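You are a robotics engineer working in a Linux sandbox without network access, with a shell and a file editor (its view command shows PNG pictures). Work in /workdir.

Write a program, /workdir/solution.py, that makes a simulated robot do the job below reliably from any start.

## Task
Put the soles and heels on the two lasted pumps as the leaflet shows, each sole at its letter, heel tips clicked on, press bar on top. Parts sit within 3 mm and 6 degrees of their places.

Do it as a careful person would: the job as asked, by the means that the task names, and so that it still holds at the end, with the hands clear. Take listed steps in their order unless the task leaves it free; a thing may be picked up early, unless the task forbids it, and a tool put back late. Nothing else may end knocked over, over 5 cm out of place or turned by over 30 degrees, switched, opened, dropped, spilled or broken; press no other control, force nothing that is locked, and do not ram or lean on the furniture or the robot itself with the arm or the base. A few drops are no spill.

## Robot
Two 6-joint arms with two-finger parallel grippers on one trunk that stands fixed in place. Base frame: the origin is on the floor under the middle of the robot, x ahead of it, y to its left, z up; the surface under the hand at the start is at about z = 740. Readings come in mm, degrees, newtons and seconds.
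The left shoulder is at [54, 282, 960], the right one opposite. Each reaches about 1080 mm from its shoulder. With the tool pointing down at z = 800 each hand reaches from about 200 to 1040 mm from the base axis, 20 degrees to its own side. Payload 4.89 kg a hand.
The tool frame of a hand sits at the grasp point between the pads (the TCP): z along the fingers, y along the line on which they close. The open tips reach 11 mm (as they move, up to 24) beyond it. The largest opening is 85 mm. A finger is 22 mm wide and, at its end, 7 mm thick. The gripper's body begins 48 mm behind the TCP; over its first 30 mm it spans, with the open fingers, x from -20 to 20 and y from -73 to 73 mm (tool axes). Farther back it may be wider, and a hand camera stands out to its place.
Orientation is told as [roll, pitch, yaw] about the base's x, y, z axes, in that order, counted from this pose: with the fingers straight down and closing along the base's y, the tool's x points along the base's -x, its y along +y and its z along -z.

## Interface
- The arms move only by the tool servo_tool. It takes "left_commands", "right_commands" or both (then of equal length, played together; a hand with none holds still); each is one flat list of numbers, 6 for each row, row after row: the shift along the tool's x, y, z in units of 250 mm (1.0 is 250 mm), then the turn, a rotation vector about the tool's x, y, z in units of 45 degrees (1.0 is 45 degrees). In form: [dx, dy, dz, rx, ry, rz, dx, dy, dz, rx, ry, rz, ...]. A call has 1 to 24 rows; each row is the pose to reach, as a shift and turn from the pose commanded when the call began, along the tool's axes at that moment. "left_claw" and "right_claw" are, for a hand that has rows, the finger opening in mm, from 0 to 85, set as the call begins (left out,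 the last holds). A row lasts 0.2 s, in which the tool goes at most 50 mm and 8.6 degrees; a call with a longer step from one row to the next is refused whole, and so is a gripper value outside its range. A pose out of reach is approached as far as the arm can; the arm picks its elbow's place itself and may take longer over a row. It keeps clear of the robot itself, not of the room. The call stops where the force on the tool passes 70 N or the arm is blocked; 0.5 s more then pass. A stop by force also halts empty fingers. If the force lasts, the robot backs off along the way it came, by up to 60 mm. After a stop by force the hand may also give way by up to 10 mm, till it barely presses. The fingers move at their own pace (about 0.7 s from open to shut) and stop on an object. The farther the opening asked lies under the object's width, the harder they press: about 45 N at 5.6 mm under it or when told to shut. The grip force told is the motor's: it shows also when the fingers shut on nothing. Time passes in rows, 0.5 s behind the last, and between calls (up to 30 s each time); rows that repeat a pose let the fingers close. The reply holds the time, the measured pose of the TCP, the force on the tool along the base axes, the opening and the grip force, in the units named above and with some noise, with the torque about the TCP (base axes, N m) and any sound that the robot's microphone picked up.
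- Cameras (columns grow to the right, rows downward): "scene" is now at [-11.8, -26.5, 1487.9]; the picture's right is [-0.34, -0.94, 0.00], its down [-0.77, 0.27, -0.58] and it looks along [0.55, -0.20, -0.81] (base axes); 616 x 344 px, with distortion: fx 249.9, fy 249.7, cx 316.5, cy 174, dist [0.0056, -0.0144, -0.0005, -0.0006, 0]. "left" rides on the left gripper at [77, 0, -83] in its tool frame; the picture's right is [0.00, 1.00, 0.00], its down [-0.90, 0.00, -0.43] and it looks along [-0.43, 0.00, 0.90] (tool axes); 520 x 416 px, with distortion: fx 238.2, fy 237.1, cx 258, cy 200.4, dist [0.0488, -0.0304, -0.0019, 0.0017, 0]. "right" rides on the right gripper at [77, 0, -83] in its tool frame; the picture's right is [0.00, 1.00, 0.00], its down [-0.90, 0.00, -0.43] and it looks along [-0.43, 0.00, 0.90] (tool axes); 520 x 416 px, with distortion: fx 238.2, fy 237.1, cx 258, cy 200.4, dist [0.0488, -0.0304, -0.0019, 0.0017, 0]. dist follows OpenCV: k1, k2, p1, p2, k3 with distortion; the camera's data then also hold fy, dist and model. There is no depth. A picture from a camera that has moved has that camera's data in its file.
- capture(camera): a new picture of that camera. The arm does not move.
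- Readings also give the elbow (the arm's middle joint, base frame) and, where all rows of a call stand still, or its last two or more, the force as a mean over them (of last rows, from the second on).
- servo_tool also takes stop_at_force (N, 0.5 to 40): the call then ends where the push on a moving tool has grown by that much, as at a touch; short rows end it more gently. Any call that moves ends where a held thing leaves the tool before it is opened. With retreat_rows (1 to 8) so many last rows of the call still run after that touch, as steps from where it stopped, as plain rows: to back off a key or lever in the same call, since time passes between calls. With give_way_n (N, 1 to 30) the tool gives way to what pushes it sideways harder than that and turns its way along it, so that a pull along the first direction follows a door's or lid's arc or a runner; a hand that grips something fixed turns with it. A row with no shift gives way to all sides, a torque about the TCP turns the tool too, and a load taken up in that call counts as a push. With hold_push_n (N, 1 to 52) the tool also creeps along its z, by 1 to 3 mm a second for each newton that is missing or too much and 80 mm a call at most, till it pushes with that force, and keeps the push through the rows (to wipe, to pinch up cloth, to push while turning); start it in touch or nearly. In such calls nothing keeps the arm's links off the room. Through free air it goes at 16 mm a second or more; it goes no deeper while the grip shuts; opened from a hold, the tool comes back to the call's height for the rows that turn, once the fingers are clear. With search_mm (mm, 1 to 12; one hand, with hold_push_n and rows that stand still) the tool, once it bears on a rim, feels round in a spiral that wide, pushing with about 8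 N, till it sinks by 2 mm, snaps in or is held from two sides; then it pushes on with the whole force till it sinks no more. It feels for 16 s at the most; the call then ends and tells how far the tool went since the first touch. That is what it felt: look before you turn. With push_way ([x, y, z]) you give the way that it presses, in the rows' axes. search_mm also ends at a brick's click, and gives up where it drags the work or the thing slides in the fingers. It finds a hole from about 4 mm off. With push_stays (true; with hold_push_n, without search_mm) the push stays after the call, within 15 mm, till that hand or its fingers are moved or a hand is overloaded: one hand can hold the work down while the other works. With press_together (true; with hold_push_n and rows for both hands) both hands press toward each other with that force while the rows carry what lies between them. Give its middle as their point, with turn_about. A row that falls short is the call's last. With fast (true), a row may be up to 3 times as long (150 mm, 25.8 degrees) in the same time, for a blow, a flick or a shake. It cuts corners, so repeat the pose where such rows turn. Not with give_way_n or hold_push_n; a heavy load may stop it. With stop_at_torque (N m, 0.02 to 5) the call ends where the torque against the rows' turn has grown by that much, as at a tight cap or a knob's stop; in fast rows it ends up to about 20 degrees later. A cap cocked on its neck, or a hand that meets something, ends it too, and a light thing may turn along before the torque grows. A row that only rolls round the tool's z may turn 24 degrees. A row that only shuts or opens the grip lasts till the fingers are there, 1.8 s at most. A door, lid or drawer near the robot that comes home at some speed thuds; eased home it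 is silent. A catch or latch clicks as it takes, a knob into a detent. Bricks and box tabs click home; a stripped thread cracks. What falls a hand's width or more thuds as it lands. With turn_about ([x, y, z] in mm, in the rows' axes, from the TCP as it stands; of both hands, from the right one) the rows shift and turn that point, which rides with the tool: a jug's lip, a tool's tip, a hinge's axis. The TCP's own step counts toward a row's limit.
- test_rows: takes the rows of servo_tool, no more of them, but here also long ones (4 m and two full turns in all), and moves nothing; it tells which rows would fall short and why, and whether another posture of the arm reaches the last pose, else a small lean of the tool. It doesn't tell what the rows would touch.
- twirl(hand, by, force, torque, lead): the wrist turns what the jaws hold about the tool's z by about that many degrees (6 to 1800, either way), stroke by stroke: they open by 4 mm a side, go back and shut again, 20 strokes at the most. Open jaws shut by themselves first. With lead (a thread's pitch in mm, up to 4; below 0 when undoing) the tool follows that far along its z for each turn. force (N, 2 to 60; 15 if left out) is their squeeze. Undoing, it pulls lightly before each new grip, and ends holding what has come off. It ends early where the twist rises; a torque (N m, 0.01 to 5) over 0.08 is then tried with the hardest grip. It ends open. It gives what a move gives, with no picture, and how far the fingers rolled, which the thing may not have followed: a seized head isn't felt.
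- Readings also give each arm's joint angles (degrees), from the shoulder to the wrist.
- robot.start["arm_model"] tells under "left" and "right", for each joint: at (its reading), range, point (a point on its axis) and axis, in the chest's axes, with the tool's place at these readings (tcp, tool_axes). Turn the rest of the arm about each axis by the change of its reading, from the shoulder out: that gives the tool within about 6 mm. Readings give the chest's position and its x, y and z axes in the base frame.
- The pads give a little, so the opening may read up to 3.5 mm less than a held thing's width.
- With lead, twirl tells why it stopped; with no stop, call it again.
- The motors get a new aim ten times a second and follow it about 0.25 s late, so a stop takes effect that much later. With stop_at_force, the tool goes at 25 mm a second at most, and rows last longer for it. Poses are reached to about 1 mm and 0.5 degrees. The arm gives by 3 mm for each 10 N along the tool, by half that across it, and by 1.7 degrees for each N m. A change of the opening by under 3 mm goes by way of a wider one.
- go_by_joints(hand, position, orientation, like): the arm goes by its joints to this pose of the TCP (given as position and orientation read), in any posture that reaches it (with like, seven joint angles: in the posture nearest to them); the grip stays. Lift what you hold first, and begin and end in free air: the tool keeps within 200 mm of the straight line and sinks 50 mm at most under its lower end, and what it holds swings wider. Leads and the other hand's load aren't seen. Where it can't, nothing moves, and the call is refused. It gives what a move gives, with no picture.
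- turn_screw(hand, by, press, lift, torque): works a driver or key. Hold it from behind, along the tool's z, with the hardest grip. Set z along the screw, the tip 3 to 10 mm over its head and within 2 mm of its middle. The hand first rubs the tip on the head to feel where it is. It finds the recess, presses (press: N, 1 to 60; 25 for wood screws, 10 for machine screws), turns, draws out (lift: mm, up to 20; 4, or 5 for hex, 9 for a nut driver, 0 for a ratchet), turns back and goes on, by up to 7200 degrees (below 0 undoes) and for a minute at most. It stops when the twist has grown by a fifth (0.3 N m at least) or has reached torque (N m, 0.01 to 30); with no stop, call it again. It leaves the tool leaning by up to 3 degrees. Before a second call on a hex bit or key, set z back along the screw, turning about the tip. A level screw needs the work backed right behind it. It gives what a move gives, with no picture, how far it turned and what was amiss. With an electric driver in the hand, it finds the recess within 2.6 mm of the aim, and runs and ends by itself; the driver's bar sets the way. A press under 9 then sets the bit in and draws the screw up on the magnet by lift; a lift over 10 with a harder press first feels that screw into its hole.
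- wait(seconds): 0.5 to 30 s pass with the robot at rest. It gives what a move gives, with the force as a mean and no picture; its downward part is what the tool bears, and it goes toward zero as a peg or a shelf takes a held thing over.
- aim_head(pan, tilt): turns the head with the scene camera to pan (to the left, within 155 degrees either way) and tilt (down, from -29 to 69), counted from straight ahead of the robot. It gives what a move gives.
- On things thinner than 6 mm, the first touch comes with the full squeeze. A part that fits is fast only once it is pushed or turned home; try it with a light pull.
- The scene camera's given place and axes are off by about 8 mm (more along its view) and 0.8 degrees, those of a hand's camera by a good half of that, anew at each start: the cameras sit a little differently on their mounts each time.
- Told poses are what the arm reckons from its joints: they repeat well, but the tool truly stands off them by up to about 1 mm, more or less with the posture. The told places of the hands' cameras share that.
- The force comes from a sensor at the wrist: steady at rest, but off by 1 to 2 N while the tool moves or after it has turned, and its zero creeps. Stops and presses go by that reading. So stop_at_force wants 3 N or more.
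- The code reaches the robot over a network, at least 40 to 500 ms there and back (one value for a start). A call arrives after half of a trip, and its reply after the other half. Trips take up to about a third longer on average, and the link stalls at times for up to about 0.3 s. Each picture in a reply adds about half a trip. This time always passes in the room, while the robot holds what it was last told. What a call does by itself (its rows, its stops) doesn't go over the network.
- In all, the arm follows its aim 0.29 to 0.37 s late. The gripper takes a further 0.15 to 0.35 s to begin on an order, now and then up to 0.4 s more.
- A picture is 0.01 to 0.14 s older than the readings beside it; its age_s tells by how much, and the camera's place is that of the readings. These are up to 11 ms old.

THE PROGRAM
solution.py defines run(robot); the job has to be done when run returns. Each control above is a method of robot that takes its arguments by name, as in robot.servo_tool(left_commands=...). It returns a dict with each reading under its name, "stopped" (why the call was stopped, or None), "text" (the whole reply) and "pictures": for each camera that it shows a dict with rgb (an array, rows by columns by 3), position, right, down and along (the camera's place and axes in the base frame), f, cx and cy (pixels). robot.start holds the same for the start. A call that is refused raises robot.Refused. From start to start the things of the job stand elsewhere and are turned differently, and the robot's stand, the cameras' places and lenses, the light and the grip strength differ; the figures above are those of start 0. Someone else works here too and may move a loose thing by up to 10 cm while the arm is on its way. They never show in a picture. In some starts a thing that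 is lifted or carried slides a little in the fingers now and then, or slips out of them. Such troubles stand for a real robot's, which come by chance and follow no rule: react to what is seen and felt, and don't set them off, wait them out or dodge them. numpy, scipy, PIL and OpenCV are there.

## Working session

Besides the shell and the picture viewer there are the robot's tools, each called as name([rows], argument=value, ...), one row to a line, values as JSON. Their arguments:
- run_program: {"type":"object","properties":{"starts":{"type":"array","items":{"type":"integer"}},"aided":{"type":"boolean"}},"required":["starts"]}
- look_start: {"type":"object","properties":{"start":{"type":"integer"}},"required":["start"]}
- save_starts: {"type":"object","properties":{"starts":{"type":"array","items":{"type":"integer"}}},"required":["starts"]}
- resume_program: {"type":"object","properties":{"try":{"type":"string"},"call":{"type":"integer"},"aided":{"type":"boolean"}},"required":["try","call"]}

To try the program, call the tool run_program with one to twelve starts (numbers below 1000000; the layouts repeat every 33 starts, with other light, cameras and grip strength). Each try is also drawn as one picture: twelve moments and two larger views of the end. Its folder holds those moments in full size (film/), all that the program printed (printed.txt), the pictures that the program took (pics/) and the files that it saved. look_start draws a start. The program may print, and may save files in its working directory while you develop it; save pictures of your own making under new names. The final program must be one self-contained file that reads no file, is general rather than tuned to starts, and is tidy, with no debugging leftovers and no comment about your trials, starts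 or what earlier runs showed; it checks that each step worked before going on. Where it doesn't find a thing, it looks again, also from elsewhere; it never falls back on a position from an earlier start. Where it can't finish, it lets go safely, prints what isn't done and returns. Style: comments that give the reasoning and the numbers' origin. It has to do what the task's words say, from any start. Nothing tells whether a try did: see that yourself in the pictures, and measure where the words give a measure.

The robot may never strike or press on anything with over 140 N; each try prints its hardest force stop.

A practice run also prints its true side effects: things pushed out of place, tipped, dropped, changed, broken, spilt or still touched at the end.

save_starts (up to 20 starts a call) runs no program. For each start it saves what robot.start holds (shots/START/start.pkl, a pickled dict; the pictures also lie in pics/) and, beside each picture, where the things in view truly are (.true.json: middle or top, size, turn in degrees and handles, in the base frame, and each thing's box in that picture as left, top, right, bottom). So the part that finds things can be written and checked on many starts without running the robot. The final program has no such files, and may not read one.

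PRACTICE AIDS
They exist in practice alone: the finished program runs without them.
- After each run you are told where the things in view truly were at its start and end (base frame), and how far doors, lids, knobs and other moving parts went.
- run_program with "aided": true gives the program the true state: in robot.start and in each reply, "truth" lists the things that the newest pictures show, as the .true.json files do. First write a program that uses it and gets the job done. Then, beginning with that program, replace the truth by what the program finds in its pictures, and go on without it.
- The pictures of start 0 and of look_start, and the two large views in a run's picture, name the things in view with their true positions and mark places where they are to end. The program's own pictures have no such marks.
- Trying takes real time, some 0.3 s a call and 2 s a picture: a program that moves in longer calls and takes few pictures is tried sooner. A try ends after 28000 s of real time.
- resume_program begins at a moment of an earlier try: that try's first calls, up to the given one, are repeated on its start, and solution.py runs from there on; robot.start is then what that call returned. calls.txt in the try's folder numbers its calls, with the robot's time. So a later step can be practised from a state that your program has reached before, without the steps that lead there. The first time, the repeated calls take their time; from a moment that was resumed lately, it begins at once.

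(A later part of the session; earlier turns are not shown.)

run_program(starts=[401,402,403,404,405,406,407,408,409,410,411,412])

```text
start 401: the program ran to its end; ended at 1427 s after 729 calls; force stops 0; side effects: none; picture: runs/050_start401/film.png
truly, at the start (base frame, mm): steel shank middle [510.0, -49.0, 753.0], turned -117.0 degrees; cork filler middle [786.0, -27.0, 755.0], turned -88.0 degrees; left outsole middle [737.0, -105.0, 774.0], turned -88.0 degrees; grip pad middle [864.0, -25.0, 756.0], turned -88.0 degrees; heel block middle [414.0, 57.0, 748.0], turned -169.0 degrees; heel trim middle [692.0, 49.0, 756.0], turned -88.0 degrees; heel lift middle [674.0, -19.0, 752.0], turned -21.0 degrees; steel shank middle [527.0, -712.0, 752.0], turned 78.0 degrees; cork filler middle [757.0, -606.0, 755.0], turned -77.0 degrees; right outsole middle [690.0, -543.0, 774.0], turned -77.0 degrees; grip pad middle [833.0, -588.0, 756.0], turned -77.0 degrees; heel block middle [768.0, -710.0, 754.0], turned 62.0 degrees; heel trim middle [685.0, -703.0, 756.0], turned -77.0 degrees; heel lift middle [467.0, -615.0, 746.0], turned 73.0 degrees; press bar middle [393.0, -353.0, 758.0], turned -45.0 degrees; heel tip middle [860.0, 53.0, 758.0], turned -88.0 degrees
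truly, at the end (base frame, mm): left outsole middle [682.0, -257.0, 855.0], turned -90.0 degrees; grip pad middle [750.0, -258.0, 876.0], turned -91.0 degrees; heel block middle [587.0, -263.0, 846.0], turned -90.0 degrees; heel trim middle [587.0, -263.0, 856.0], turned -89.0 degrees; heel lift middle [586.0, -264.0, 864.0], turned -90.0 degrees; right outsole middle [682.0, -382.0, 855.0], turned -90.0 degrees; grip pad middle [751.0, -382.0, 876.0], turned -91.0 degrees; heel block middle [587.0, -375.0, 846.0], turned -90.0 degrees; heel trim middle [587.0, -375.0, 856.0], turned -91.0 degrees; heel lift middle [587.0, -376.0, 864.0], turned -90.0 degrees; press bar middle [751.0, -320.0, 897.0], turned -90.0 degrees; heel tip middle [587.0, -264.0, 874.0], turned -89.0 degrees; heel tip middle [587.0, -376.0, 874.0], turned -88.0 degrees
heel trim on pump L: the right hand did not get there: stopped in row 7 (right hand): the held thing left the tool; the commanded pose is now the measured one
heel lift on pump R: the heel lift slipped out
All parts are on.

start 402: the program ran to its end; ended at 1417 s after 737 calls; force stops 0; side effects: none; picture: runs/050_start402/film.png
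truly, at the start (base frame, mm): steel shank middle [692.0, 169.0, 753.0], turned -124.0 degrees; cork filler middle [683.0, 13.0, 755.0], turned -90.0 degrees; left outsole middle [632.0, -64.0, 774.0], turned -90.0 degrees; grip pad middle [761.0, 13.0, 756.0], turned -90.0 degrees; heel block middle [473.0, 135.0, 753.0], turned 14.0 degrees; heel trim middle [590.0, 90.0, 756.0], turned -90.0 degrees; heel lift middle [560.0, 171.0, 746.0], turned -174.0 degrees; steel shank middle [497.0, -405.0, 754.0], turned 1.0 degrees; cork filler middle [693.0, -559.0, 755.0], turned -90.0 degrees; right outsole middle [642.0, -482.0, 774.0], turned -90.0 degrees; grip pad middle [771.0, -559.0, 756.0], turned -90.0 degrees; heel block middle [402.0, -429.0, 748.0], turned 33.0 degrees; heel trim middle [601.0, -637.0, 756.0], turned -90.0 degrees; heel lift middle [608.0, -702.0, 746.0], turned 87.0 degrees; press bar middle [410.0, -222.0, 758.0], turned 84.0 degrees; heel tip middle [758.0, 91.0, 758.0], turned -90.0 degrees
truly, at the end (base frame, mm): left outsole middle [682.0, -207.0, 855.0], turned -90.0 degrees; grip pad middle [751.0, -208.0, 876.0], turned -90.0 degrees; heel block middle [587.0, -214.0, 846.0], turned -90.0 degrees; heel trim middle [587.0, -214.0, 856.0], turned -90.0 degrees; heel lift middle [587.0, -214.0, 864.0], turned -90.0 degrees; right outsole middle [682.0, -333.0, 855.0], turned -90.0 degrees; grip pad middle [751.0, -333.0, 876.0], turned -90.0 degrees; heel block middle [586.0, -326.0, 846.0], turned -90.0 degrees; heel trim middle [587.0, -326.0, 856.0], turned -90.0 degrees; heel lift middle [587.0, -326.0, 864.0], turned -89.0 degrees; press bar middle [750.0, -270.0, 897.0], turned 90.0 degrees; heel tip middle [587.0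, -214.0, 874.0], turned -90.0 degrees; heel tip middle [587.0, -326.0, 874.0], turned -90.0 degrees
steel shank on pump R: the steel shank slipped out
All parts are on.

start 403: the program ran to its end; ended at 1223 s after 633 calls; force stops 0; side effects: none; picture: runs/050_start403/film.png
truly, at the start (base frame, mm): steel shank middle [430.0, -35.0, 752.0], turned -141.0 degrees; cork filler middle [693.0, 19.0, 755.0], turned -90.0 degrees; left outsole middle [591.0, 17.0, 755.0], turned 26.0 degrees; grip pad middle [771.0, 19.0, 756.0], turned -90.0 degrees; heel block middle [458.0, 79.0, 752.0], turned 162.0 degrees; heel trim middle [601.0, 97.0, 756.0], turned -90.0 degrees; heel lift middle [898.0, -18.0, 746.0], turned -57.0 degrees; steel shank middle [404.0, -379.0, 752.0], turned 38.0 degrees; cork filler middle [688.0, -557.0, 755.0], turned -92.0 degrees; right outsole middle [598.0, -470.0, 774.0], turned -91.0 degrees; grip pad middle [766.0, -560.0, 756.0], turned -92.0 degrees; heel block middle [406.0, -598.0, 748.0], turned 16.0 degrees; heel trim middle [592.0, -631.0, 756.0], turned -92.0 degrees; heel lift middle [908.0, -566.0, 746.0], turned -162.0 degrees; press bar middle [481.0, -270.0, 758.0], turned -90.0 degrees; heel tip middle [769.0, 97.0, 758.0], turned -90.0 degrees
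truly, at the end (base frame, mm): left outsole middle [681.0, -208.0, 855.0], turned -90.0 degrees; grip pad middle [750.0, -209.0, 876.0], turned -90.0 degrees; heel block middle [587.0, -214.0, 846.0], turned -90.0 degrees; heel trim middle [586.0, -327.0, 856.0], turned -90.0 degrees; heel lift middle [587.0, -214.0, 864.0], turned -90.0 degrees; right outsole middle [681.0, -333.0, 855.0], turned -90.0 degrees; grip pad middle [751.0, -333.0, 876.0], turned -91.0 degrees; heel block middle [587.0, -326.0, 846.0], turned -90.0 degrees; heel trim middle [587.0, -214.0, 856.0], turned -89.0 degrees; heel lift middle [586.0, -325.0, 864.0], turned -90.0 degrees; press bar middle [750.0, -270.0, 897.0], turned 90.0 degrees; heel tip middle [587.0, -214.0, 874.0], turned -90.0 degrees; heel tip middle [587.0, -326.0, 874.0], turned -91.0 degrees
heel block on pump R: the heel block seems to have been moved
heel trim on pump R: the heel trim is not where it was seen
All parts are on.

start 404: the program ran to its end; ended at 1253 s after 645 calls; force stops 0; side effects: none; picture: runs/050_start404/film.png
truly, at the start (base frame, mm): steel shank middle [559.0, 47.0, 756.0], turned -111.0 degrees; cork filler middle [779.0, 8.0, 755.0], turned -93.0 degrees; left outsole middle [724.0, -66.0, 774.0], turned -93.0 degrees; grip pad middle [857.0, 4.0, 756.0], turned -93.0 degrees; heel block middle [794.0, 106.0, 754.0], turned -86.0 degrees; heel trim middle [691.0, 91.0, 756.0], turned -93.0 degrees; heel lift middle [907.0, -66.0, 749.0], turned 5.0 degrees; steel shank middle [446.0, -644.0, 753.0], turned -107.0 degrees; cork filler middle [704.0, -613.0, 755.0], turned -86.0 degrees; right outsole middle [648.0, -540.0, 774.0], turned -86.0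 degrees; grip pad middle [782.0, -608.0, 756.0], turned -86.0 degrees; heel block middle [386.0, -520.0, 748.0], turned -82.0 degrees; heel trim middle [617.0, -697.0, 756.0], turned -86.0 degrees; heel lift middle [714.0, -736.0, 751.0], turned 104.0 degrees; press bar middle [365.0, -307.0, 758.0], turned -35.0 degrees; heel tip middle [859.0, 82.0, 758.0], turned -93.0 degrees
truly, at the end (base frame, mm): left outsole middle [682.0, -257.0, 855.0], turned -90.0 degrees; grip pad middle [750.0, -258.0, 876.0], turned -90.0 degrees; heel block middle [587.0, -264.0, 846.0], turned -90.0 degrees; heel trim middle [587.0, -263.0, 856.0], turned -90.0 degrees; heel lift middle [587.0, -264.0, 864.0], turned -90.0 degrees; right outsole middle [682.0, -383.0, 855.0], turned -90.0 degrees; grip pad middle [750.0, -383.0, 876.0], turned -92.0 degrees; heel block middle [586.0, -376.0, 846.0], turned -90.0 degrees; heel trim middle [586.0, -375.0, 856.0], turned -90.0 degrees; heel lift middle [586.0, -375.0, 864.0], turned -90.0 degrees; press bar middle [750.0, -320.0, 897.0], turned 90.0 degrees; heel tip middle [587.0, -264.0, 874.0], turned -91.0 degrees; heel tip middle [587.0, -376.0, 874.0], turned -90.0 degrees
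All parts are on.

start 405: the program ran to its end; ended at 1291 s after 721 calls; force stops 0; side effects: none; picture: runs/050_start405/film.png
truly, at the start (base frame, mm): steel shank middle [458.0, 166.0, 753.0], turned -160.0 degrees; cork filler middle [692.0, 65.0, 755.0], turned -89.0 degrees; left outsole middle [587.0, 43.0, 763.0], turned -10.0 degrees; grip pad middle [770.0, 66.0, 756.0], turned -89.0 degrees; heel block middle [408.0, -199.0, 748.0], turned 130.0 degrees; heel trim middle [599.0, 142.0, 756.0], turned -89.0 degrees; heel lift middle [816.0, 247.0, 746.0], turned 97.0 degrees; steel shank middle [530.0, -658.0, 752.0], turned -101.0 degrees; cork filler middle [693.0, -509.0, 755.0], turned -90.0 degrees; right outsole middle [583.0, -428.0, 773.0], turned -81.0 degrees; grip pad middle [771.0, -509.0, 756.0], turned -90.0 degrees; heel block middle [409.0, -564.0, 748.0], turned -170.0 degrees; heel trim middle [601.0, -587.0, 756.0], turned -90.0 degrees; heel lift middle [521.0, -559.0, 752.0], turned -43.0 degrees; press bar middle [481.0, -220.0, 758.0], turned -90.0 degrees; heel tip middle [767.0, 144.0, 758.0], turned -89.0 degrees
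truly, at the end (base frame, mm): left outsole middle [682.0, -157.0, 855.0], turned -90.0 degrees; grip pad middle [750.0, -158.0, 876.0], turned -90.0 degrees; heel block middle [586.0, -164.0, 846.0], turned -90.0 degrees; heel trim middle [587.0, -276.0, 856.0], turned -90.0 degrees; heel lift middle [587.0, -164.0, 864.0], turned -90.0 degrees; right outsole middle [682.0, -283.0, 855.0], turned -90.0 degrees; grip pad middle [750.0, -283.0, 876.0], turned -91.0 degrees; heel block middle [586.0, -276.0, 846.0], turned -90.0 degrees; heel trim middle [587.0, -164.0, 856.0], turned -90.0 degrees; heel lift middle [587.0, -276.0, 864.0], turned -89.0 degrees; press bar middle [751.0, -221.0, 897.0], turned -90.0 degrees; heel tip middle [587.0, -164.0, 874.0], turned -90.0 degrees; heel tip middle [587.0, -276.0, 874.0], turned -89.0 degrees; black polish tin middle [513.0, 385.0, 751.0], turned -90.0 degrees
left outsole on pump L: the left outsole has slid too far in the fingers
heel trim on pump R: the heel trim is not where it was seen
All parts are on.

start 406: the program ran to its end; ended at 1208 s after 688 calls; force stops 0; side effects: none; picture: runs/050_start406/film.png
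truly, at the start (base frame, mm): steel shank middle [706.0, 115.0, 758.0], turned -74.0 degrees; cork filler middle [766.0, 95.0, 755.0], turned -88.0 degrees; left outsole middle [718.0, 16.0, 774.0], turned -88.0 degrees; grip pad middle [844.0, 98.0, 756.0], turned -88.0 degrees; heel block middle [543.0, 100.0, 752.0], turned -2.0 degrees; heel trim middle [670.0, 169.0, 756.0], turned -88.0 degrees; heel lift middle [353.0, 89.0, 746.0], turned 43.0 degrees; steel shank middle [611.0, -658.0, 752.0], turned 76.0 degrees; cork filler middle [697.0, -504.0, 755.0], turned -89.0 degrees; right outsole middle [645.0, -427.0, 774.0], turned -89.0 degrees; grip pad middle [775.0, -503.0, 756.0], turned -89.0 degrees; heel block middle [328.0, -362.0, 748.0], turned -82.0 degrees; heel trim middle [606.0, -583.0, 756.0], turned -89.0 degrees; heel lift middle [327.0, -473.0, 746.0], turned -61.0 degrees; press bar middle [462.0, -215.0, 758.0], turned -84.0 degrees; heel tip middle [838.0, 176.0, 758.0], turned -88.0 degrees
truly, at the end (base frame, mm): left outsole middle [682.0, -157.0, 855.0], turned -90.0 degrees; grip pad middle [750.0, -156.0, 876.0], turned -90.0 degrees; heel block middle [587.0, -164.0, 846.0], turned -89.0 degrees; heel trim middle [587.0, -164.0, 856.0], turned -89.0 degrees; heel lift middle [587.0, -164.0, 864.0], turned -90.0 degrees; right outsole middle [682.0, -282.0, 855.0], turned -90.0 degrees; grip pad middle [751.0, -282.0, 876.0], turned -90.0 degrees; heel block middle [587.0, -276.0, 846.0], turned -90.0 degrees; heel trim middle [587.0, -276.0, 856.0], turned -90.0 degrees; heel lift middle [587.0, -276.0, 864.0], turned -90.0 degrees; press bar middle [751.0, -220.0, 897.0], turned -90.0 degrees; heel tip middle [587.0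, -164.0, 874.0], turned -88.0 degrees; heel tip middle [587.0, -276.0, 874.0], turned -90.0 degrees; black polish tin middle [513.0, 385.0, 751.0], turned -90.0 degrees
steel shank on pump R: the fingers did not close on the steel shank as they should
right outsole on pump R: the right outsole slipped out
All parts are on.

start 407: the program ran to its end; ended at 1635 s after 908 calls; force stops 0; side effects: none; picture: runs/050_start407/film.png
truly, at the start (base frame, mm): steel shank middle [698.0, 133.0, 758.0], turned -3.0 degrees; cork filler middle [693.0, 67.0, 755.0], turned -85.0 degrees; left outsole middle [642.0, -8.0, 774.0], turned -90.0 degrees; grip pad middle [771.0, 69.0, 756.0], turned -90.0 degrees; heel block middle [325.0, 88.0, 748.0], turned -85.0 degrees; heel trim middle [601.0, 147.0, 756.0], turned -90.0 degrees; heel lift middle [945.0, 74.0, 746.0], turned 60.0 degrees; steel shank middle [389.0, -416.0, 752.0], turned 10.0 degrees; cork filler middle [666.0, -533.0, 755.0], turned -93.0 degrees; right outsole middle [619.0, -453.0, 774.0], turned -93.0 degrees; grip pad middle [744.0, -537.0, 756.0], turned -93.0 degrees; heel block middle [443.0, -592.0, 753.0], turned 25.0 degrees; heel trim middle [570.0, -606.0, 756.0], turned -93.0 degrees; heel lift middle [881.0, -472.0, 746.0], turned 65.0 degrees; press bar middle [480.0, -227.0, 758.0], turned -95.0 degrees; heel tip middle [769.0, 147.0, 758.0], turned -90.0 degrees
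truly, at the end (base frame, mm): left outsole middle [682.0, -157.0, 855.0], turned -90.0 degrees; grip pad middle [750.0, -158.0, 876.0], turned -91.0 degrees; heel block middle [587.0, -164.0, 846.0], turned -89.0 degrees; heel trim middle [587.0, -164.0, 856.0], turned -89.0 degrees; heel lift middle [587.0, -163.0, 864.0], turned -90.0 degrees; right outsole middle [682.0, -282.0, 855.0], turned -90.0 degrees; grip pad middle [751.0, -282.0, 876.0], turned -90.0 degrees; heel block middle [586.0, -276.0, 846.0], turned -90.0 degrees; heel trim middle [587.0, -276.0, 856.0], turned -89.0 degrees; heel lift middle [586.0, -275.0, 864.0], turned -90.0 degrees; press bar middle [750.0, -220.0, 897.0], turned -90.0 degrees; heel tip middle [587.0, -164.0, 874.0], turned -89.0 degrees; heel tip middle [587.0, -276.0, 874.0], turned -90.0 degrees; black polish tin middle [513.0, 385.0, 751.0], turned -90.0 degrees
right outsole on pump R: the right outsole is not at its place
grip pad on pump L: the grip pad is not at its place
grip pad on pump L: the grip pad slipped out
heel block on pump L: the fingers did not close on the heel block as they should
heel block on pump L: the heel block is not where it was seen
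All parts are on.

start 408: the program ran to its end; ended at 1462 s after 640 calls; force stops 0; side effects: none; picture: runs/050_start408/film.png
truly, at the start (base frame, mm): steel shank middle [630.0, 116.0, 758.0], turned 44.0 degrees; cork filler middle [746.0, 55.0, 755.0], turned -92.0 degrees; left outsole middle [693.0, -20.0, 774.0], turned -92.0 degrees; grip pad middle [824.0, 53.0, 756.0], turned -92.0 degrees; heel block middle [388.0, -52.0, 748.0], turned 30.0 degrees; heel trim middle [657.0, 136.0, 756.0], turned -92.0 degrees; heel lift middle [331.0, 114.0, 746.0], turned -7.0 degrees; steel shank middle [741.0, -666.0, 747.0], turned -127.0 degrees; cork filler middle [693.0, -509.0, 755.0], turned -90.0 degrees; right outsole middle [628.0, -366.0, 756.0], turned -87.0 degrees; grip pad middle [771.0, -509.0, 756.0], turned -90.0 degrees; heel block middle [587.0, -511.0, 754.0], turned 9.0 degrees; heel trim middle [601.0, -587.0, 756.0], turned -90.0 degrees; heel lift middle [938.0, -556.0, 746.0], turned -121.0 degrees; press bar middle [408.0, -291.0, 758.0], turned 86.0 degrees; heel tip middle [824.0, 131.0, 758.0], turned -92.0 degrees
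truly, at the end (base frame, mm): left outsole middle [682.0, -157.0, 855.0], turned -90.0 degrees; grip pad middle [750.0, -156.0, 876.0], turned -89.0 degrees; heel block middle [586.0, -164.0, 846.0], turned -90.0 degrees; heel trim middle [587.0, -164.0, 856.0], turned -89.0 degrees; heel lift middle [586.0, -164.0, 864.0], turned -90.0 degrees; right outsole middle [682.0, -283.0, 855.0], turned -90.0 degrees; grip pad middle [750.0, -283.0, 876.0], turned -91.0 degrees; heel block middle [586.0, -276.0, 846.0], turned -90.0 degrees; heel trim middle [587.0, -276.0, 856.0], turned -90.0 degrees; heel lift middle [587.0, -276.0, 864.0], turned -90.0 degrees; press bar middle [750.0, -220.0, 897.0], turned -90.0 degrees; heel tip middle [587.0, -164.0, 874.0], turned -91.0 degrees; heel tip middle [587.0, -276.0, 874.0], turned -90.0 degrees; black polish tin middle [513.0, 385.0, 751.0], turned -90.0 degrees
All parts are on.

start 409: the program ran to its end; ended at 1348 s after 691 calls; force stops 0; side effects: none; picture: runs/050_start409/film.png
truly, at the start (base frame, mm): steel shank middle [723.0, 117.0, 758.0], turned -90.0 degrees; cork filler middle [746.0, 84.0, 755.0], turned -100.0 degrees; left outsole middle [683.0, 17.0, 774.0], turned -100.0 degrees; grip pad middle [823.0, 71.0, 756.0], turned -100.0 degrees; heel block middle [350.0, -40.0, 748.0], turned -23.0 degrees; heel trim middle [668.0, 177.0, 756.0], turned -100.0 degrees; heel lift middle [452.0, 101.0, 746.0], turned 152.0 degrees; steel shank middle [586.0, -525.0, 758.0], turned -28.0 degrees; cork filler middle [693.0, -509.0, 755.0], turned -90.0 degrees; right outsole middle [645.0, -358.0, 755.0], turned -97.0 degrees; grip pad middle [771.0, -509.0, 756.0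], turned -90.0 degrees; heel block middle [405.0, -606.0, 748.0], turned -10.0 degrees; heel trim middle [601.0, -587.0, 756.0], turned -90.0 degrees; heel lift middle [494.0, -556.0, 752.0], turned 72.0 degrees; press bar middle [439.0, -235.0, 758.0], turned -89.0 degrees; heel tip middle [833.0, 148.0, 758.0], turned -100.0 degrees
truly, at the end (base frame, mm): left outsole middle [682.0, -158.0, 855.0], turned -91.0 degrees; grip pad middle [750.0, -159.0, 876.0], turned -91.0 degrees; heel block middle [586.0, -164.0, 846.0], turned -90.0 degrees; heel trim middle [587.0, -164.0, 856.0], turned -90.0 degrees; heel lift middle [587.0, -164.0, 864.0], turned -90.0 degrees; right outsole middle [682.0, -283.0, 855.0], turned -90.0 degrees; grip pad middle [751.0, -283.0, 876.0], turned -90.0 degrees; heel block middle [586.0, -275.0, 846.0], turned -90.0 degrees; heel trim middle [587.0, -275.0, 856.0], turned -90.0 degrees; heel lift middle [587.0, -276.0, 864.0], turned -90.0 degrees; press bar middle [751.0, -219.0, 897.0], turned 90.0 degrees; heel tip middle [587.0, -164.0, 874.0], turned -90.0 degrees; heel tip middle [587.0, -276.0, 874.0], turned -90.0 degrees; black polish tin middle [513.0, 385.0, 751.0], turned -90.0 degrees
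All parts are on.

start 410: the program ran to its end; ended at 1545 s after 848 calls; force stops 0; side effects: none; picture: runs/050_start410/film.png
truly, at the start (base frame, mm): steel shank middle [436.0, 178.0, 750.0], turned -96.0 degrees; cork filler middle [660.0, 134.0, 755.0], turned -94.0 degrees; left outsole middle [493.0, 32.0, 751.0], turned 69.0 degrees; grip pad middle [738.0, 128.0, 756.0], turned -94.0 degrees; heel block middle [472.0, 233.0, 754.0], turned -72.0 degrees; heel trim middle [573.0, 218.0, 756.0], turned -94.0 degrees; heel lift middle [895.0, 148.0, 746.0], turned -95.0 degrees; steel shank middle [541.0, -511.0, 758.0], turned 77.0 degrees; cork filler middle [744.0, -445.0, 755.0], turned -90.0 degrees; right outsole middle [693.0, -368.0, 774.0], turned -90.0 degrees; grip pad middle [822.0, -446.0, 756.0], turned -90.0 degrees; heel block middle [670.0, -618.0, 748.0], turned 0.0 degrees; heel trim middle [651.0, -523.0, 756.0], turned -90.0 degrees; heel lift middle [462.0, -362.0, 746.0], turned -119.0 degrees; press bar middle [398.0, -210.0, 758.0], turned -144.0 degrees; heel tip middle [741.0, 206.0, 758.0], turned -94.0 degrees
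truly, at the end (base frame, mm): left outsole middle [682.0, -107.0, 855.0], turned -90.0 degrees; grip pad middle [750.0, -108.0, 876.0], turned -91.0 degrees; heel block middle [587.0, -113.0, 846.0], turned -90.0 degrees; heel trim middle [587.0, -114.0, 856.0], turned -90.0 degrees; heel lift middle [586.0, -114.0, 864.0], turned -90.0 degrees; right outsole middle [682.0, -233.0, 855.0], turned -90.0 degrees; grip pad middle [751.0, -233.0, 876.0], turned -90.0 degrees; heel block middle [587.0, -226.0, 846.0], turned -90.0 degrees; heel trim middle [587.0, -226.0, 856.0], turned -90.0 degrees; heel lift middle [587.0, -226.0, 864.0], turned -90.0 degrees; press bar middle [751.0, -169.0, 897.0], turned -90.0 degrees; heel tip middle [587.0, -114.0, 874.0], turned -90.0 degrees; heel tip middle [587.0, -226.0, 874.0], turned -90.0 degrees; black polish tin middle [513.0, 435.0, 751.0], turned -90.0 degrees
steel shank on pump L: the right hand did not get there: stopped in row 8 (right hand): the held thing left the tool; the commanded pose is now the measured one
heel trim on pump R: the right hand did not get there: stopped in row 9 (right hand): the held thing left the tool; the commanded pose is now the measured one
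All parts are on.

start 411: the program ran to its end; ended at 1471 s after 716 calls; force stops 0; side effects: none; picture: runs/050_start411/film.png
truly, at the start (base frame, mm): steel shank middle [411.0, 155.0, 752.0], turned -138.0 degrees; cork filler middle [679.0, 65.0, 755.0], turned -88.0 degrees; left outsole middle [630.0, -14.0, 774.0], turned -88.0 degrees; grip pad middle [756.0, 67.0, 756.0], turned -88.0 degrees; heel block middle [556.0, 230.0, 748.0], turned 92.0 degrees; heel trim middle [583.0, 139.0, 756.0], turned -88.0 degrees; heel lift middle [655.0, 176.0, 752.0], turned -52.0 degrees; steel shank middle [563.0, -564.0, 758.0], turned 178.0 degrees; cork filler middle [693.0, -509.0, 755.0], turned -90.0 degrees; right outsole middle [642.0, -432.0, 774.0], turned -90.0 degrees; grip pad middle [771.0, -509.0, 756.0], turned -90.0 degrees; heel block middle [379.0, -464.0, 748.0], turned 98.0 degrees; heel trim middle [601.0, -587.0, 756.0], turned -90.0 degrees; heel lift middle [910.0, -622.0, 746.0], turned 43.0 degrees; press bar middle [351.0, -202.0, 758.0], turned -121.0 degrees; heel tip middle [751.0, 145.0, 758.0], turned -88.0 degrees
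truly, at the end (base frame, mm): steel shank middle [637.0, -164.0, 850.0], turned -90.0 degrees; left outsole middle [682.0, -157.0, 855.0], turned -90.0 degrees; grip pad middle [751.0, -158.0, 876.0], turned -90.0 degrees; heel block middle [586.0, -165.0, 846.0], turned -90.0 degrees; heel trim middle [586.0, -164.0, 856.0], turned -91.0 degrees; heel lift middle [586.0, -164.0, 864.0], turned -90.0 degrees; right outsole middle [682.0, -283.0, 855.0], turned -90.0 degrees; grip pad middle [750.0, -283.0, 876.0], turned -91.0 degrees; heel block middle [586.0, -276.0, 846.0], turned -89.0 degrees; heel trim middle [587.0, -276.0, 856.0], turned -90.0 degrees; heel lift middle [587.0, -276.0, 864.0], turned -90.0 degrees; press bar middle [751.0, -219.0, 897.0], turned 90.0 degrees; heel tip middle [587.0, -164.0, 874.0], turned -90.0 degrees; heel tip middle [587.0, -276.0, 874.0], turned -90.0 degrees; black polish tin middle [513.0, 385.0, 751.0], turned -90.0 degrees
All parts are on.

start 412: the program ran to its end; ended at 1194 s after 638 calls; force stops 0; side effects: none; picture: runs/050_start412/film.png
truly, at the start (base frame, mm): steel shank middle [699.0, 26.0, 758.0], turned -105.0 degrees; cork filler middle [744.0, -26.0, 755.0], turned -103.0 degrees; left outsole middle [741.0, -168.0, 755.0], turned -71.0 degrees; grip pad middle [820.0, -44.0, 756.0], turned -103.0 degrees; heel block middle [460.0, 74.0, 748.0], turned -126.0 degrees; heel trim middle [672.0, 71.0, 756.0], turned -103.0 degrees; heel lift middle [434.0, -64.0, 746.0], turned -14.0 degrees; steel shank middle [514.0, -624.0, 753.0], turned -118.0 degrees; cork filler middle [760.0, -625.0, 755.0], turned -98.0 degrees; right outsole middle [720.0, -541.0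, 774.0], turned -98.0 degrees; grip pad middle [838.0, -635.0, 756.0], turned -98.0 degrees; heel block middle [354.0, -725.0, 748.0], turned 163.0 degrees; heel trim middle [658.0, -689.0, 756.0], turned -98.0 degrees; heel lift middle [760.0, -731.0, 752.0], turned 176.0 degrees; press bar middle [413.0, -328.0, 758.0], turned 74.0 degrees; heel tip middle [836.0, 33.0, 758.0], turned -103.0 degrees
truly, at the end (base frame, mm): left outsole middle [682.0, -257.0, 855.0], turned -90.0 degrees; grip pad middle [749.0, -257.0, 876.0], turned -89.0 degrees; heel block middle [587.0, -264.0, 846.0], turned -91.0 degrees; heel trim middle [587.0, -264.0, 856.0], turned -90.0 degrees; heel lift middle [587.0, -264.0, 864.0], turned -90.0 degrees; right outsole middle [682.0, -383.0, 855.0], turned -90.0 degrees; grip pad middle [751.0, -383.0, 876.0], turned -90.0 degrees; heel block middle [586.0, -376.0, 846.0], turned -89.0 degrees; heel trim middle [587.0, -376.0, 856.0], turned -90.0 degrees; heel lift middle [587.0, -376.0, 864.0], turned -90.0 degrees; press bar middle [751.0, -319.0, 897.0], turned 90.0 degrees; heel tip middle [587.0, -264.0, 874.0], turned -90.0 degrees; heel tip middle [587.0, -376.0, 874.0], turned -90.0 degrees
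All parts are on.
```

```bash
cd /workdir; cat dev/f3.py; cat dev/m9.py; OMP_NUM_THREADS=1 timeout 500 python dev/f3.py 050 401:-320 402:-270 403:-270 404:-320 405:-220 406:-220 407:-220 408:-220 409:-220 410:-170 411:-220 412:-320
```

```text
"""Plan views of each shoe's bottom, from the last picture that shows shank and cork uncovered; 3 mm band drawn."""
import sys,glob,json,cv2,numpy as np
sys.path.insert(0,'dev');import sol as S
run=sys.argv[1];Js=dict(a.split(':') for a in sys.argv[2:])
K=2.3
xs=np.arange(-35,222,1/K);ys=np.arange(-35,35,1/K)
X,Y=np.meshgrid(xs,ys[::-1])
def proj(c,P):
    v=P-np.array(c['position']);R=np.array([c['right'],c['down'],c['along']]);q=v@R.T
    z=np.maximum(q[...,2],1);a,b=q[...,0]/z,q[...,1]/z;k1,k2,p1,p2,k3=c['dist'];r=np.minimum(a*a+b*b,2.5);g=1+k1*r+k2*r*r
    fx=c.get('f',c.get('fx'))
    return c['cx']+fx*(a*g+2*p1*a*b+p2*(r+2*a*a)),c['cy']+c['fy']*(b*g+p1*(r+2*b*b)+2*p2*a*b),q[...,2]
rows=[]
for s,J in Js.items():
    row=[]
    for side in(1,-1):
        o=np.array([587,float(J)+side*56,835.]);best=None
        for f in sorted(glob.glob(f'runs/{run}_start{s}/pics/*t.json')):
            n=int(f.split('/')[-1].split('_')[0])
            c=json.load(open(f))
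            T=o+np.array([[163,side*6.3,36],[0,18,0],[0,-18,0],[60,15,S.arch(60)],[60,-15,S.arch(60)],[120,side*25,34],[60,0,S.arch(60)]])
            u,v,z=proj(c,T)
            if z.max()>290 or z.min()<60 or u.min()<5 or u.max()>515 or v.min()<5 or v.max()>330:continue
            im=cv2.imread(f[:-4]+'png');px=cv2.blur(im,(3,3))[v.astype(int),u.astype(int)].astype(float)
            red=px[:,2]/(px[:,1]+3)
            if (red[1:6]>1.9).all() and px[0,2]>px[0,0]*1.6:best=(n,c,im)
        t=np.zeros(X.shape+(3,),np.uint8)
        if best:
            n,c,im=best;u,v,z=proj(c,o+np.stack([X,Y+side*4,S.arch(X)],-1))
            t=cv2.remap(im,np.float32(u),np.float32(v),cv2.INTER_CUBIC)
        cv2.putText(t,f"{s}{'LR'[side<0]} #{best and best[0]}",(3,14),0,.5,(0,255,0),1);row.append(t)
    rows.append(np.hstack(row))
for i in range(0,len(rows),6):cv2.imwrite(f'dev/sheet_f3_{i//6}.png',np.vstack(rows[i:i+6]))
import sys,glob,cv2,numpy as np
"""m9.py out run:a:b ... contact sheet of a run's pictures"""
ims=[]
for a in sys.argv[2:]:
    d,lo,hi=a.split(':')
    for f in sorted(glob.glob(f'runs/{d}/pics/*t.png'),key=lambda f:int(f.split('/')[-1].split('_')[0])):
        n=int(f.split('/')[-1].split('_')[0])
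        if int(lo)<=n<=int(hi):
            im=cv2.resize(cv2.imread(f),(260,208),interpolation=cv2.INTER_AREA);cv2.putText(im,f'{d[-3:]} {n}',(3,14),0,.5,(0,255,255),1);ims.append(im)
print(len(ims));ims+=[ims[0]*0]*(-len(ims)%6)
cv2.imwrite(sys.argv[1],np.vstack([np.hstack(ims[i:i+6]) for i in range(0,len(ims),6)]))
```

```bash
cd /workdir; cmp solution.py dev/clean_050.py && echo same; wc solution.py; ls -la dev/sheet_f3_*.png
```

```text
same
  2237  15548 123606 solution.py
-rw-r--r-- 1 agent agent 1340158 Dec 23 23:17 dev/sheet_f3_0.png
-rw-r--r-- 1 agent agent 1285811 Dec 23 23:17 dev/sheet_f3_1.png
```

View /workdir/dev/sheet_f3_0.png

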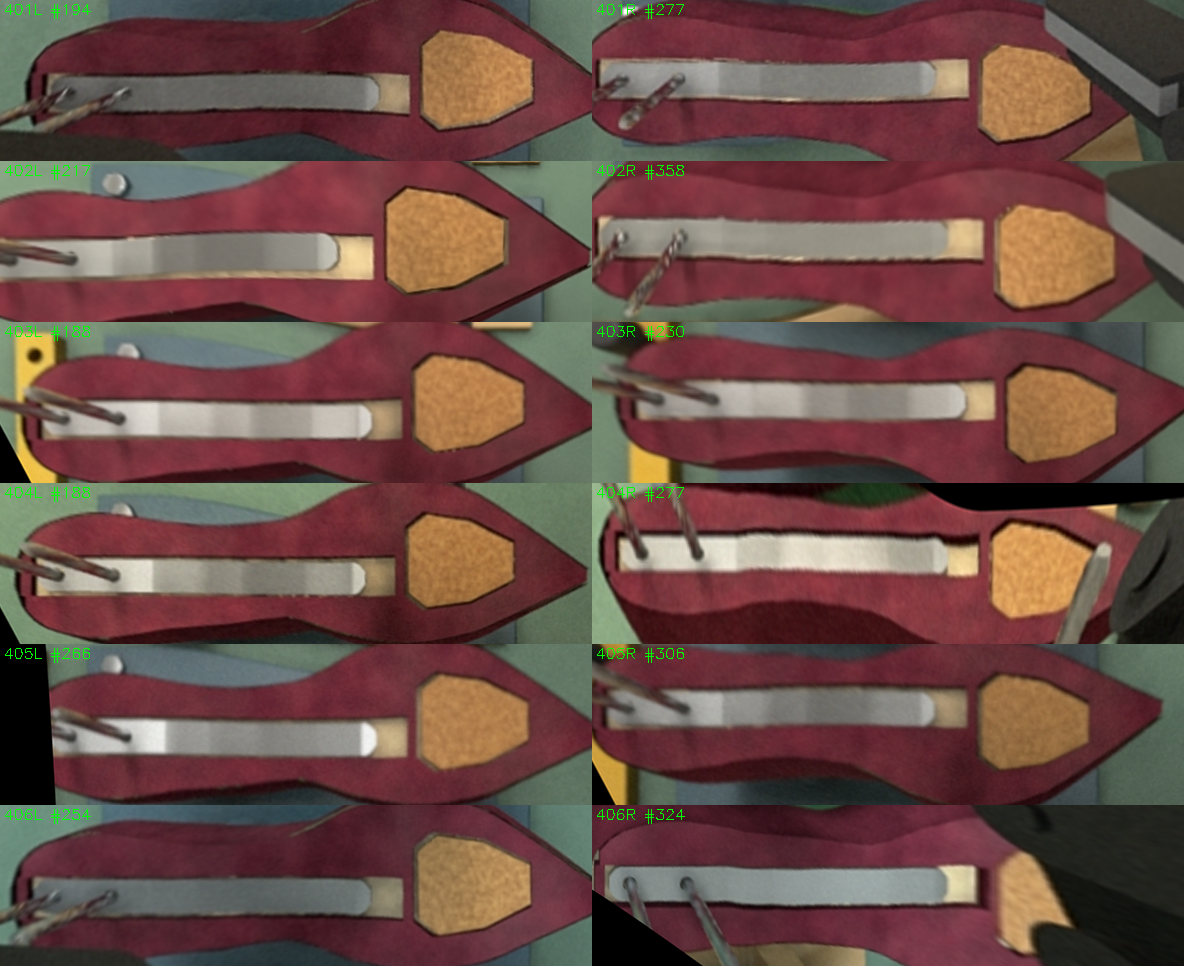

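View /workdir/dev/sheet_f3_1.png

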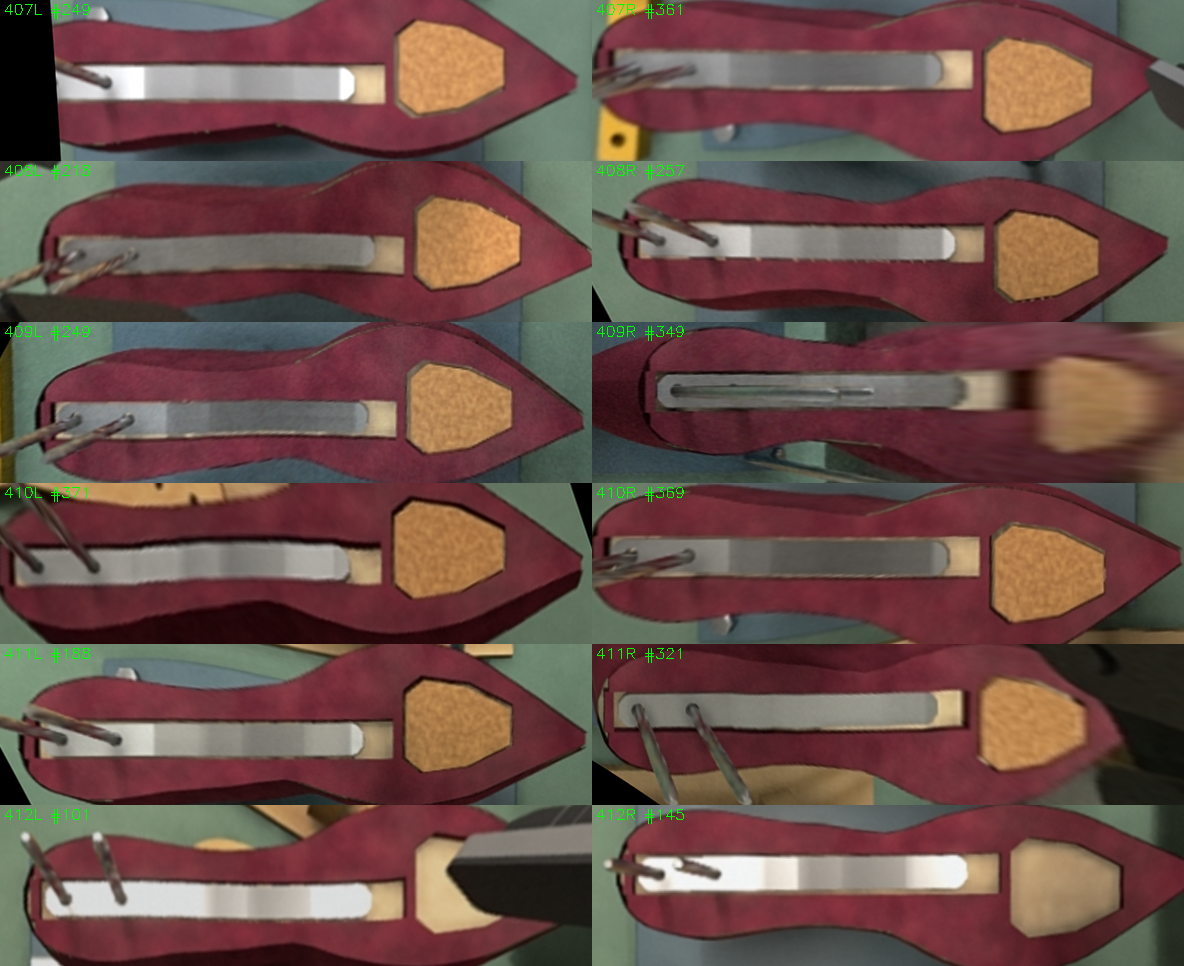

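```bash
cd /workdir; cat dev/f3.py; cat runs/050_start412/printed.txt | head -50; ls runs/050_start412/pics | wc -l; ls runs/050_start412; wc -l runs/050_start412/calls.txt
```

```text
"""Plan views of each shoe's bottom, from the last picture that shows shank and cork uncovered; 3 mm band drawn."""
import sys,glob,json,cv2,numpy as np
sys.path.insert(0,'dev');import sol as S
run=sys.argv[1];Js=dict(a.split(':') for a in sys.argv[2:])
K=2.3
xs=np.arange(-35,222,1/K);ys=np.arange(-35,35,1/K)
X,Y=np.meshgrid(xs,ys[::-1])
def proj(c,P):
    v=P-np.array(c['position']);R=np.array([c['right'],c['down'],c['along']]);q=v@R.T
    z=np.maximum(q[...,2],1);a,b=q[...,0]/z,q[...,1]/z;k1,k2,p1,p2,k3=c['dist'];r=np.minimum(a*a+b*b,2.5);g=1+k1*r+k2*r*r
    fx=c.get('f',c.get('fx'))
    return c['cx']+fx*(a*g+2*p1*a*b+p2*(r+2*a*a)),c['cy']+c['fy']*(b*g+p1*(r+2*b*b)+2*p2*a*b),q[...,2]
rows=[]
for s,J in Js.items():
    row=[]
    for side in(1,-1):
        o=np.array([587,float(J)+side*56,835.]);best=None
        for f in sorted(glob.glob(f'runs/{run}_start{s}/pics/*t.json')):
            n=int(f.split('/')[-1].split('_')[0])
            c=json.load(open(f))
            T=o+np.array([[163,side*6.3,36],[0,18,0],[0,-18,0],[60,15,S.arch(60)],[60,-15,S.arch(60)],[120,side*25,34],[60,0,S.arch(60)]])
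            u,v,z=proj(c,T)
            if z.max()>290 or z.min()<60 or u.min()<5 or u.max()>515 or v.min()<5 or v.max()>330:continue
            im=cv2.imread(f[:-4]+'png');px=cv2.blur(im,(3,3))[v.astype(int),u.astype(int)].astype(float)
            red=px[:,2]/(px[:,1]+3)
            if (red[1:6]>1.9).all() and px[0,2]>px[0,0]*1.6:best=(n,c,im)
        t=np.zeros(X.shape+(3,),np.uint8)
        if best:
            n,c,im=best;u,v,z=proj(c,o+np.stack([X,Y+side*4,S.arch(X)],-1))
            t=cv2.remap(im,np.float32(u),np.float32(v),cv2.INTER_CUBIC)
        cv2.putText(t,f"{s}{'LR'[side<0]} #{best and best[0]}",(3,14),0,.5,(0,255,0),1);row.append(t)
    rows.append(np.hstack(row))
for i in range(0,len(rows),6):cv2.imwrite(f'dev/sheet_f3_{i//6}.png',np.vstack(rows[i:i+6]))
All parts are on.
328
calls.txt
film
film.png
pics
printed.txt
solution.py
638 runs/050_start412/calls.txt
```

```bash
cd /workdir; cat dev/m9.py; cat runs/050_start407/printed.txt | head -60
```

```text
import sys,glob,cv2,numpy as np
"""m9.py out run:a:b ... contact sheet of a run's pictures"""
ims=[]
for a in sys.argv[2:]:
    d,lo,hi=a.split(':')
    for f in sorted(glob.glob(f'runs/{d}/pics/*t.png'),key=lambda f:int(f.split('/')[-1].split('_')[0])):
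        n=int(f.split('/')[-1].split('_')[0])
        if int(lo)<=n<=int(hi):
            im=cv2.resize(cv2.imread(f),(260,208),interpolation=cv2.INTER_AREA);cv2.putText(im,f'{d[-3:]} {n}',(3,14),0,.5,(0,255,255),1);ims.append(im)
print(len(ims));ims+=[ims[0]*0]*(-len(ims)%6)
cv2.imwrite(sys.argv[1],np.vstack([np.hstack(ims[i:i+6]) for i in range(0,len(ims),6)]))
right outsole on pump R: the right outsole is not at its place
grip pad on pump L: the grip pad is not at its place
grip pad on pump L: the grip pad slipped out
heel block on pump L: the fingers did not close on the heel block as they should
heel block on pump L: the heel block is not where it was seen
All parts are on.
```

```bash
cd /workdir; python dev/m9.py dev/a.png 050_start412:150:260; python dev/m9.py dev/b.png 050_start407:290:365
```

```text
17
20
```

View /workdir/dev/a.png

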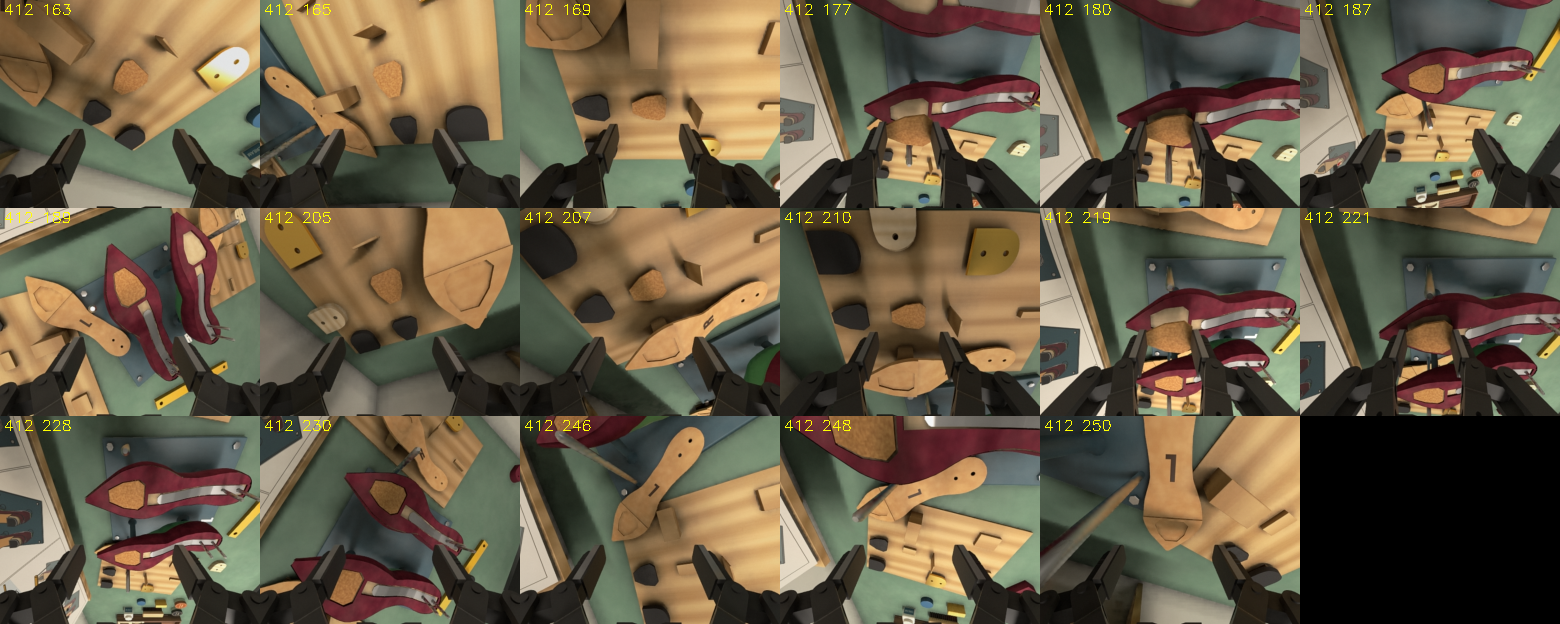

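View /workdir/dev/b.png

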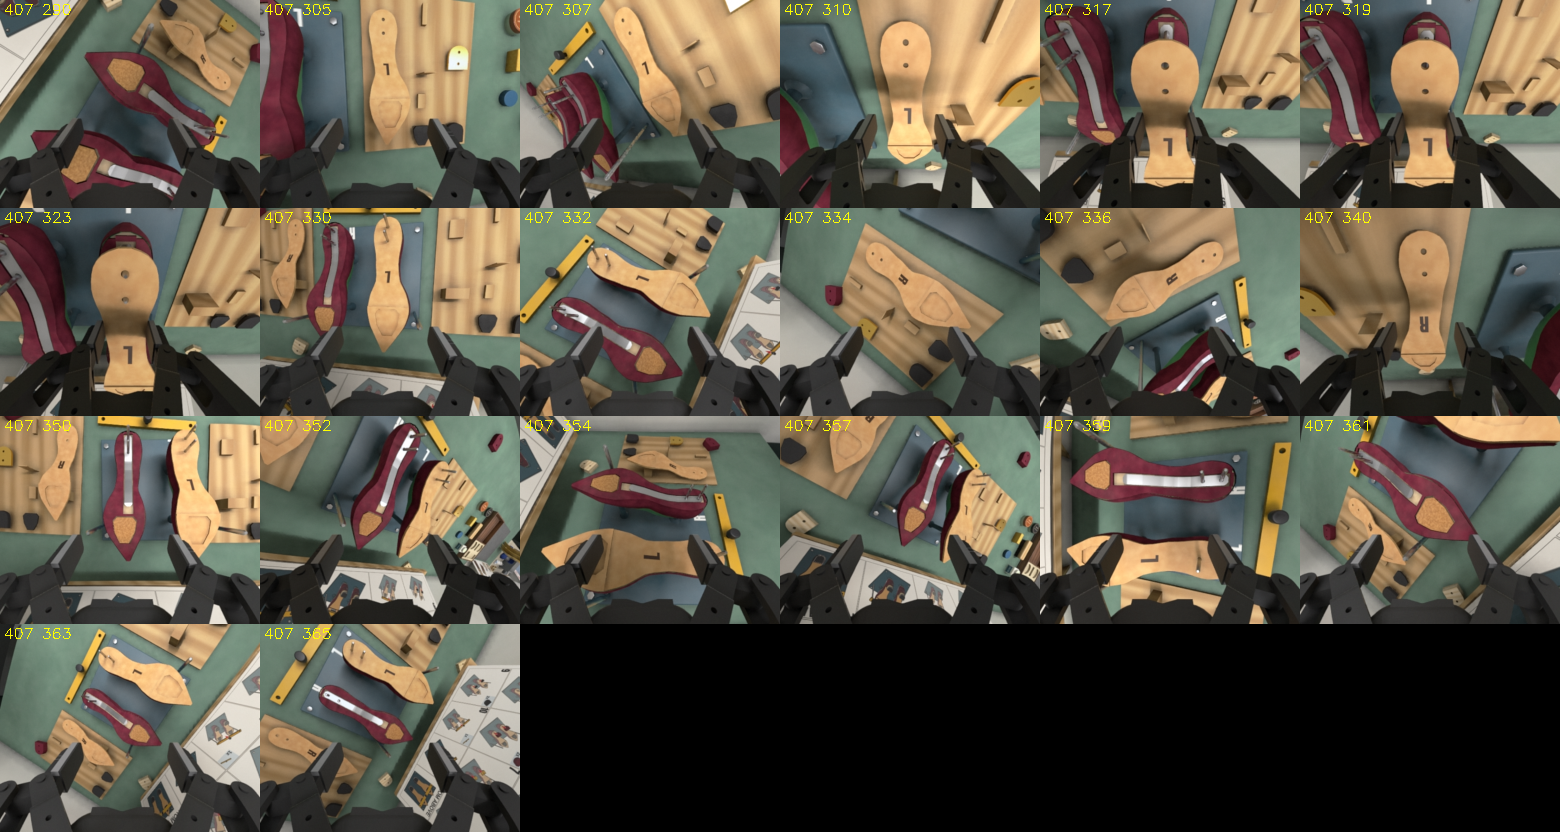

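```bash
cd /workdir; sed -n 338,353p runs/050_start407/calls.txt | cut -c1-260
```

```text
338 648.1 s servo_tool
339 648.2 s capture
340 649.6 s servo_tool
341 649.8 s capture
342 651.1 s servo_tool
343 653.9 s servo_tool
344 653.9 s capture
345 657.2 s servo_tool
346 659.3 s servo_tool
347 660.6 s servo_tool
348 662.4 s servo_tool
349 664.6 s servo_tool
350 666.1 s servo_tool
351 666.2 s capture
352 668.4 s servo_tool
353 668.5 s capture
```

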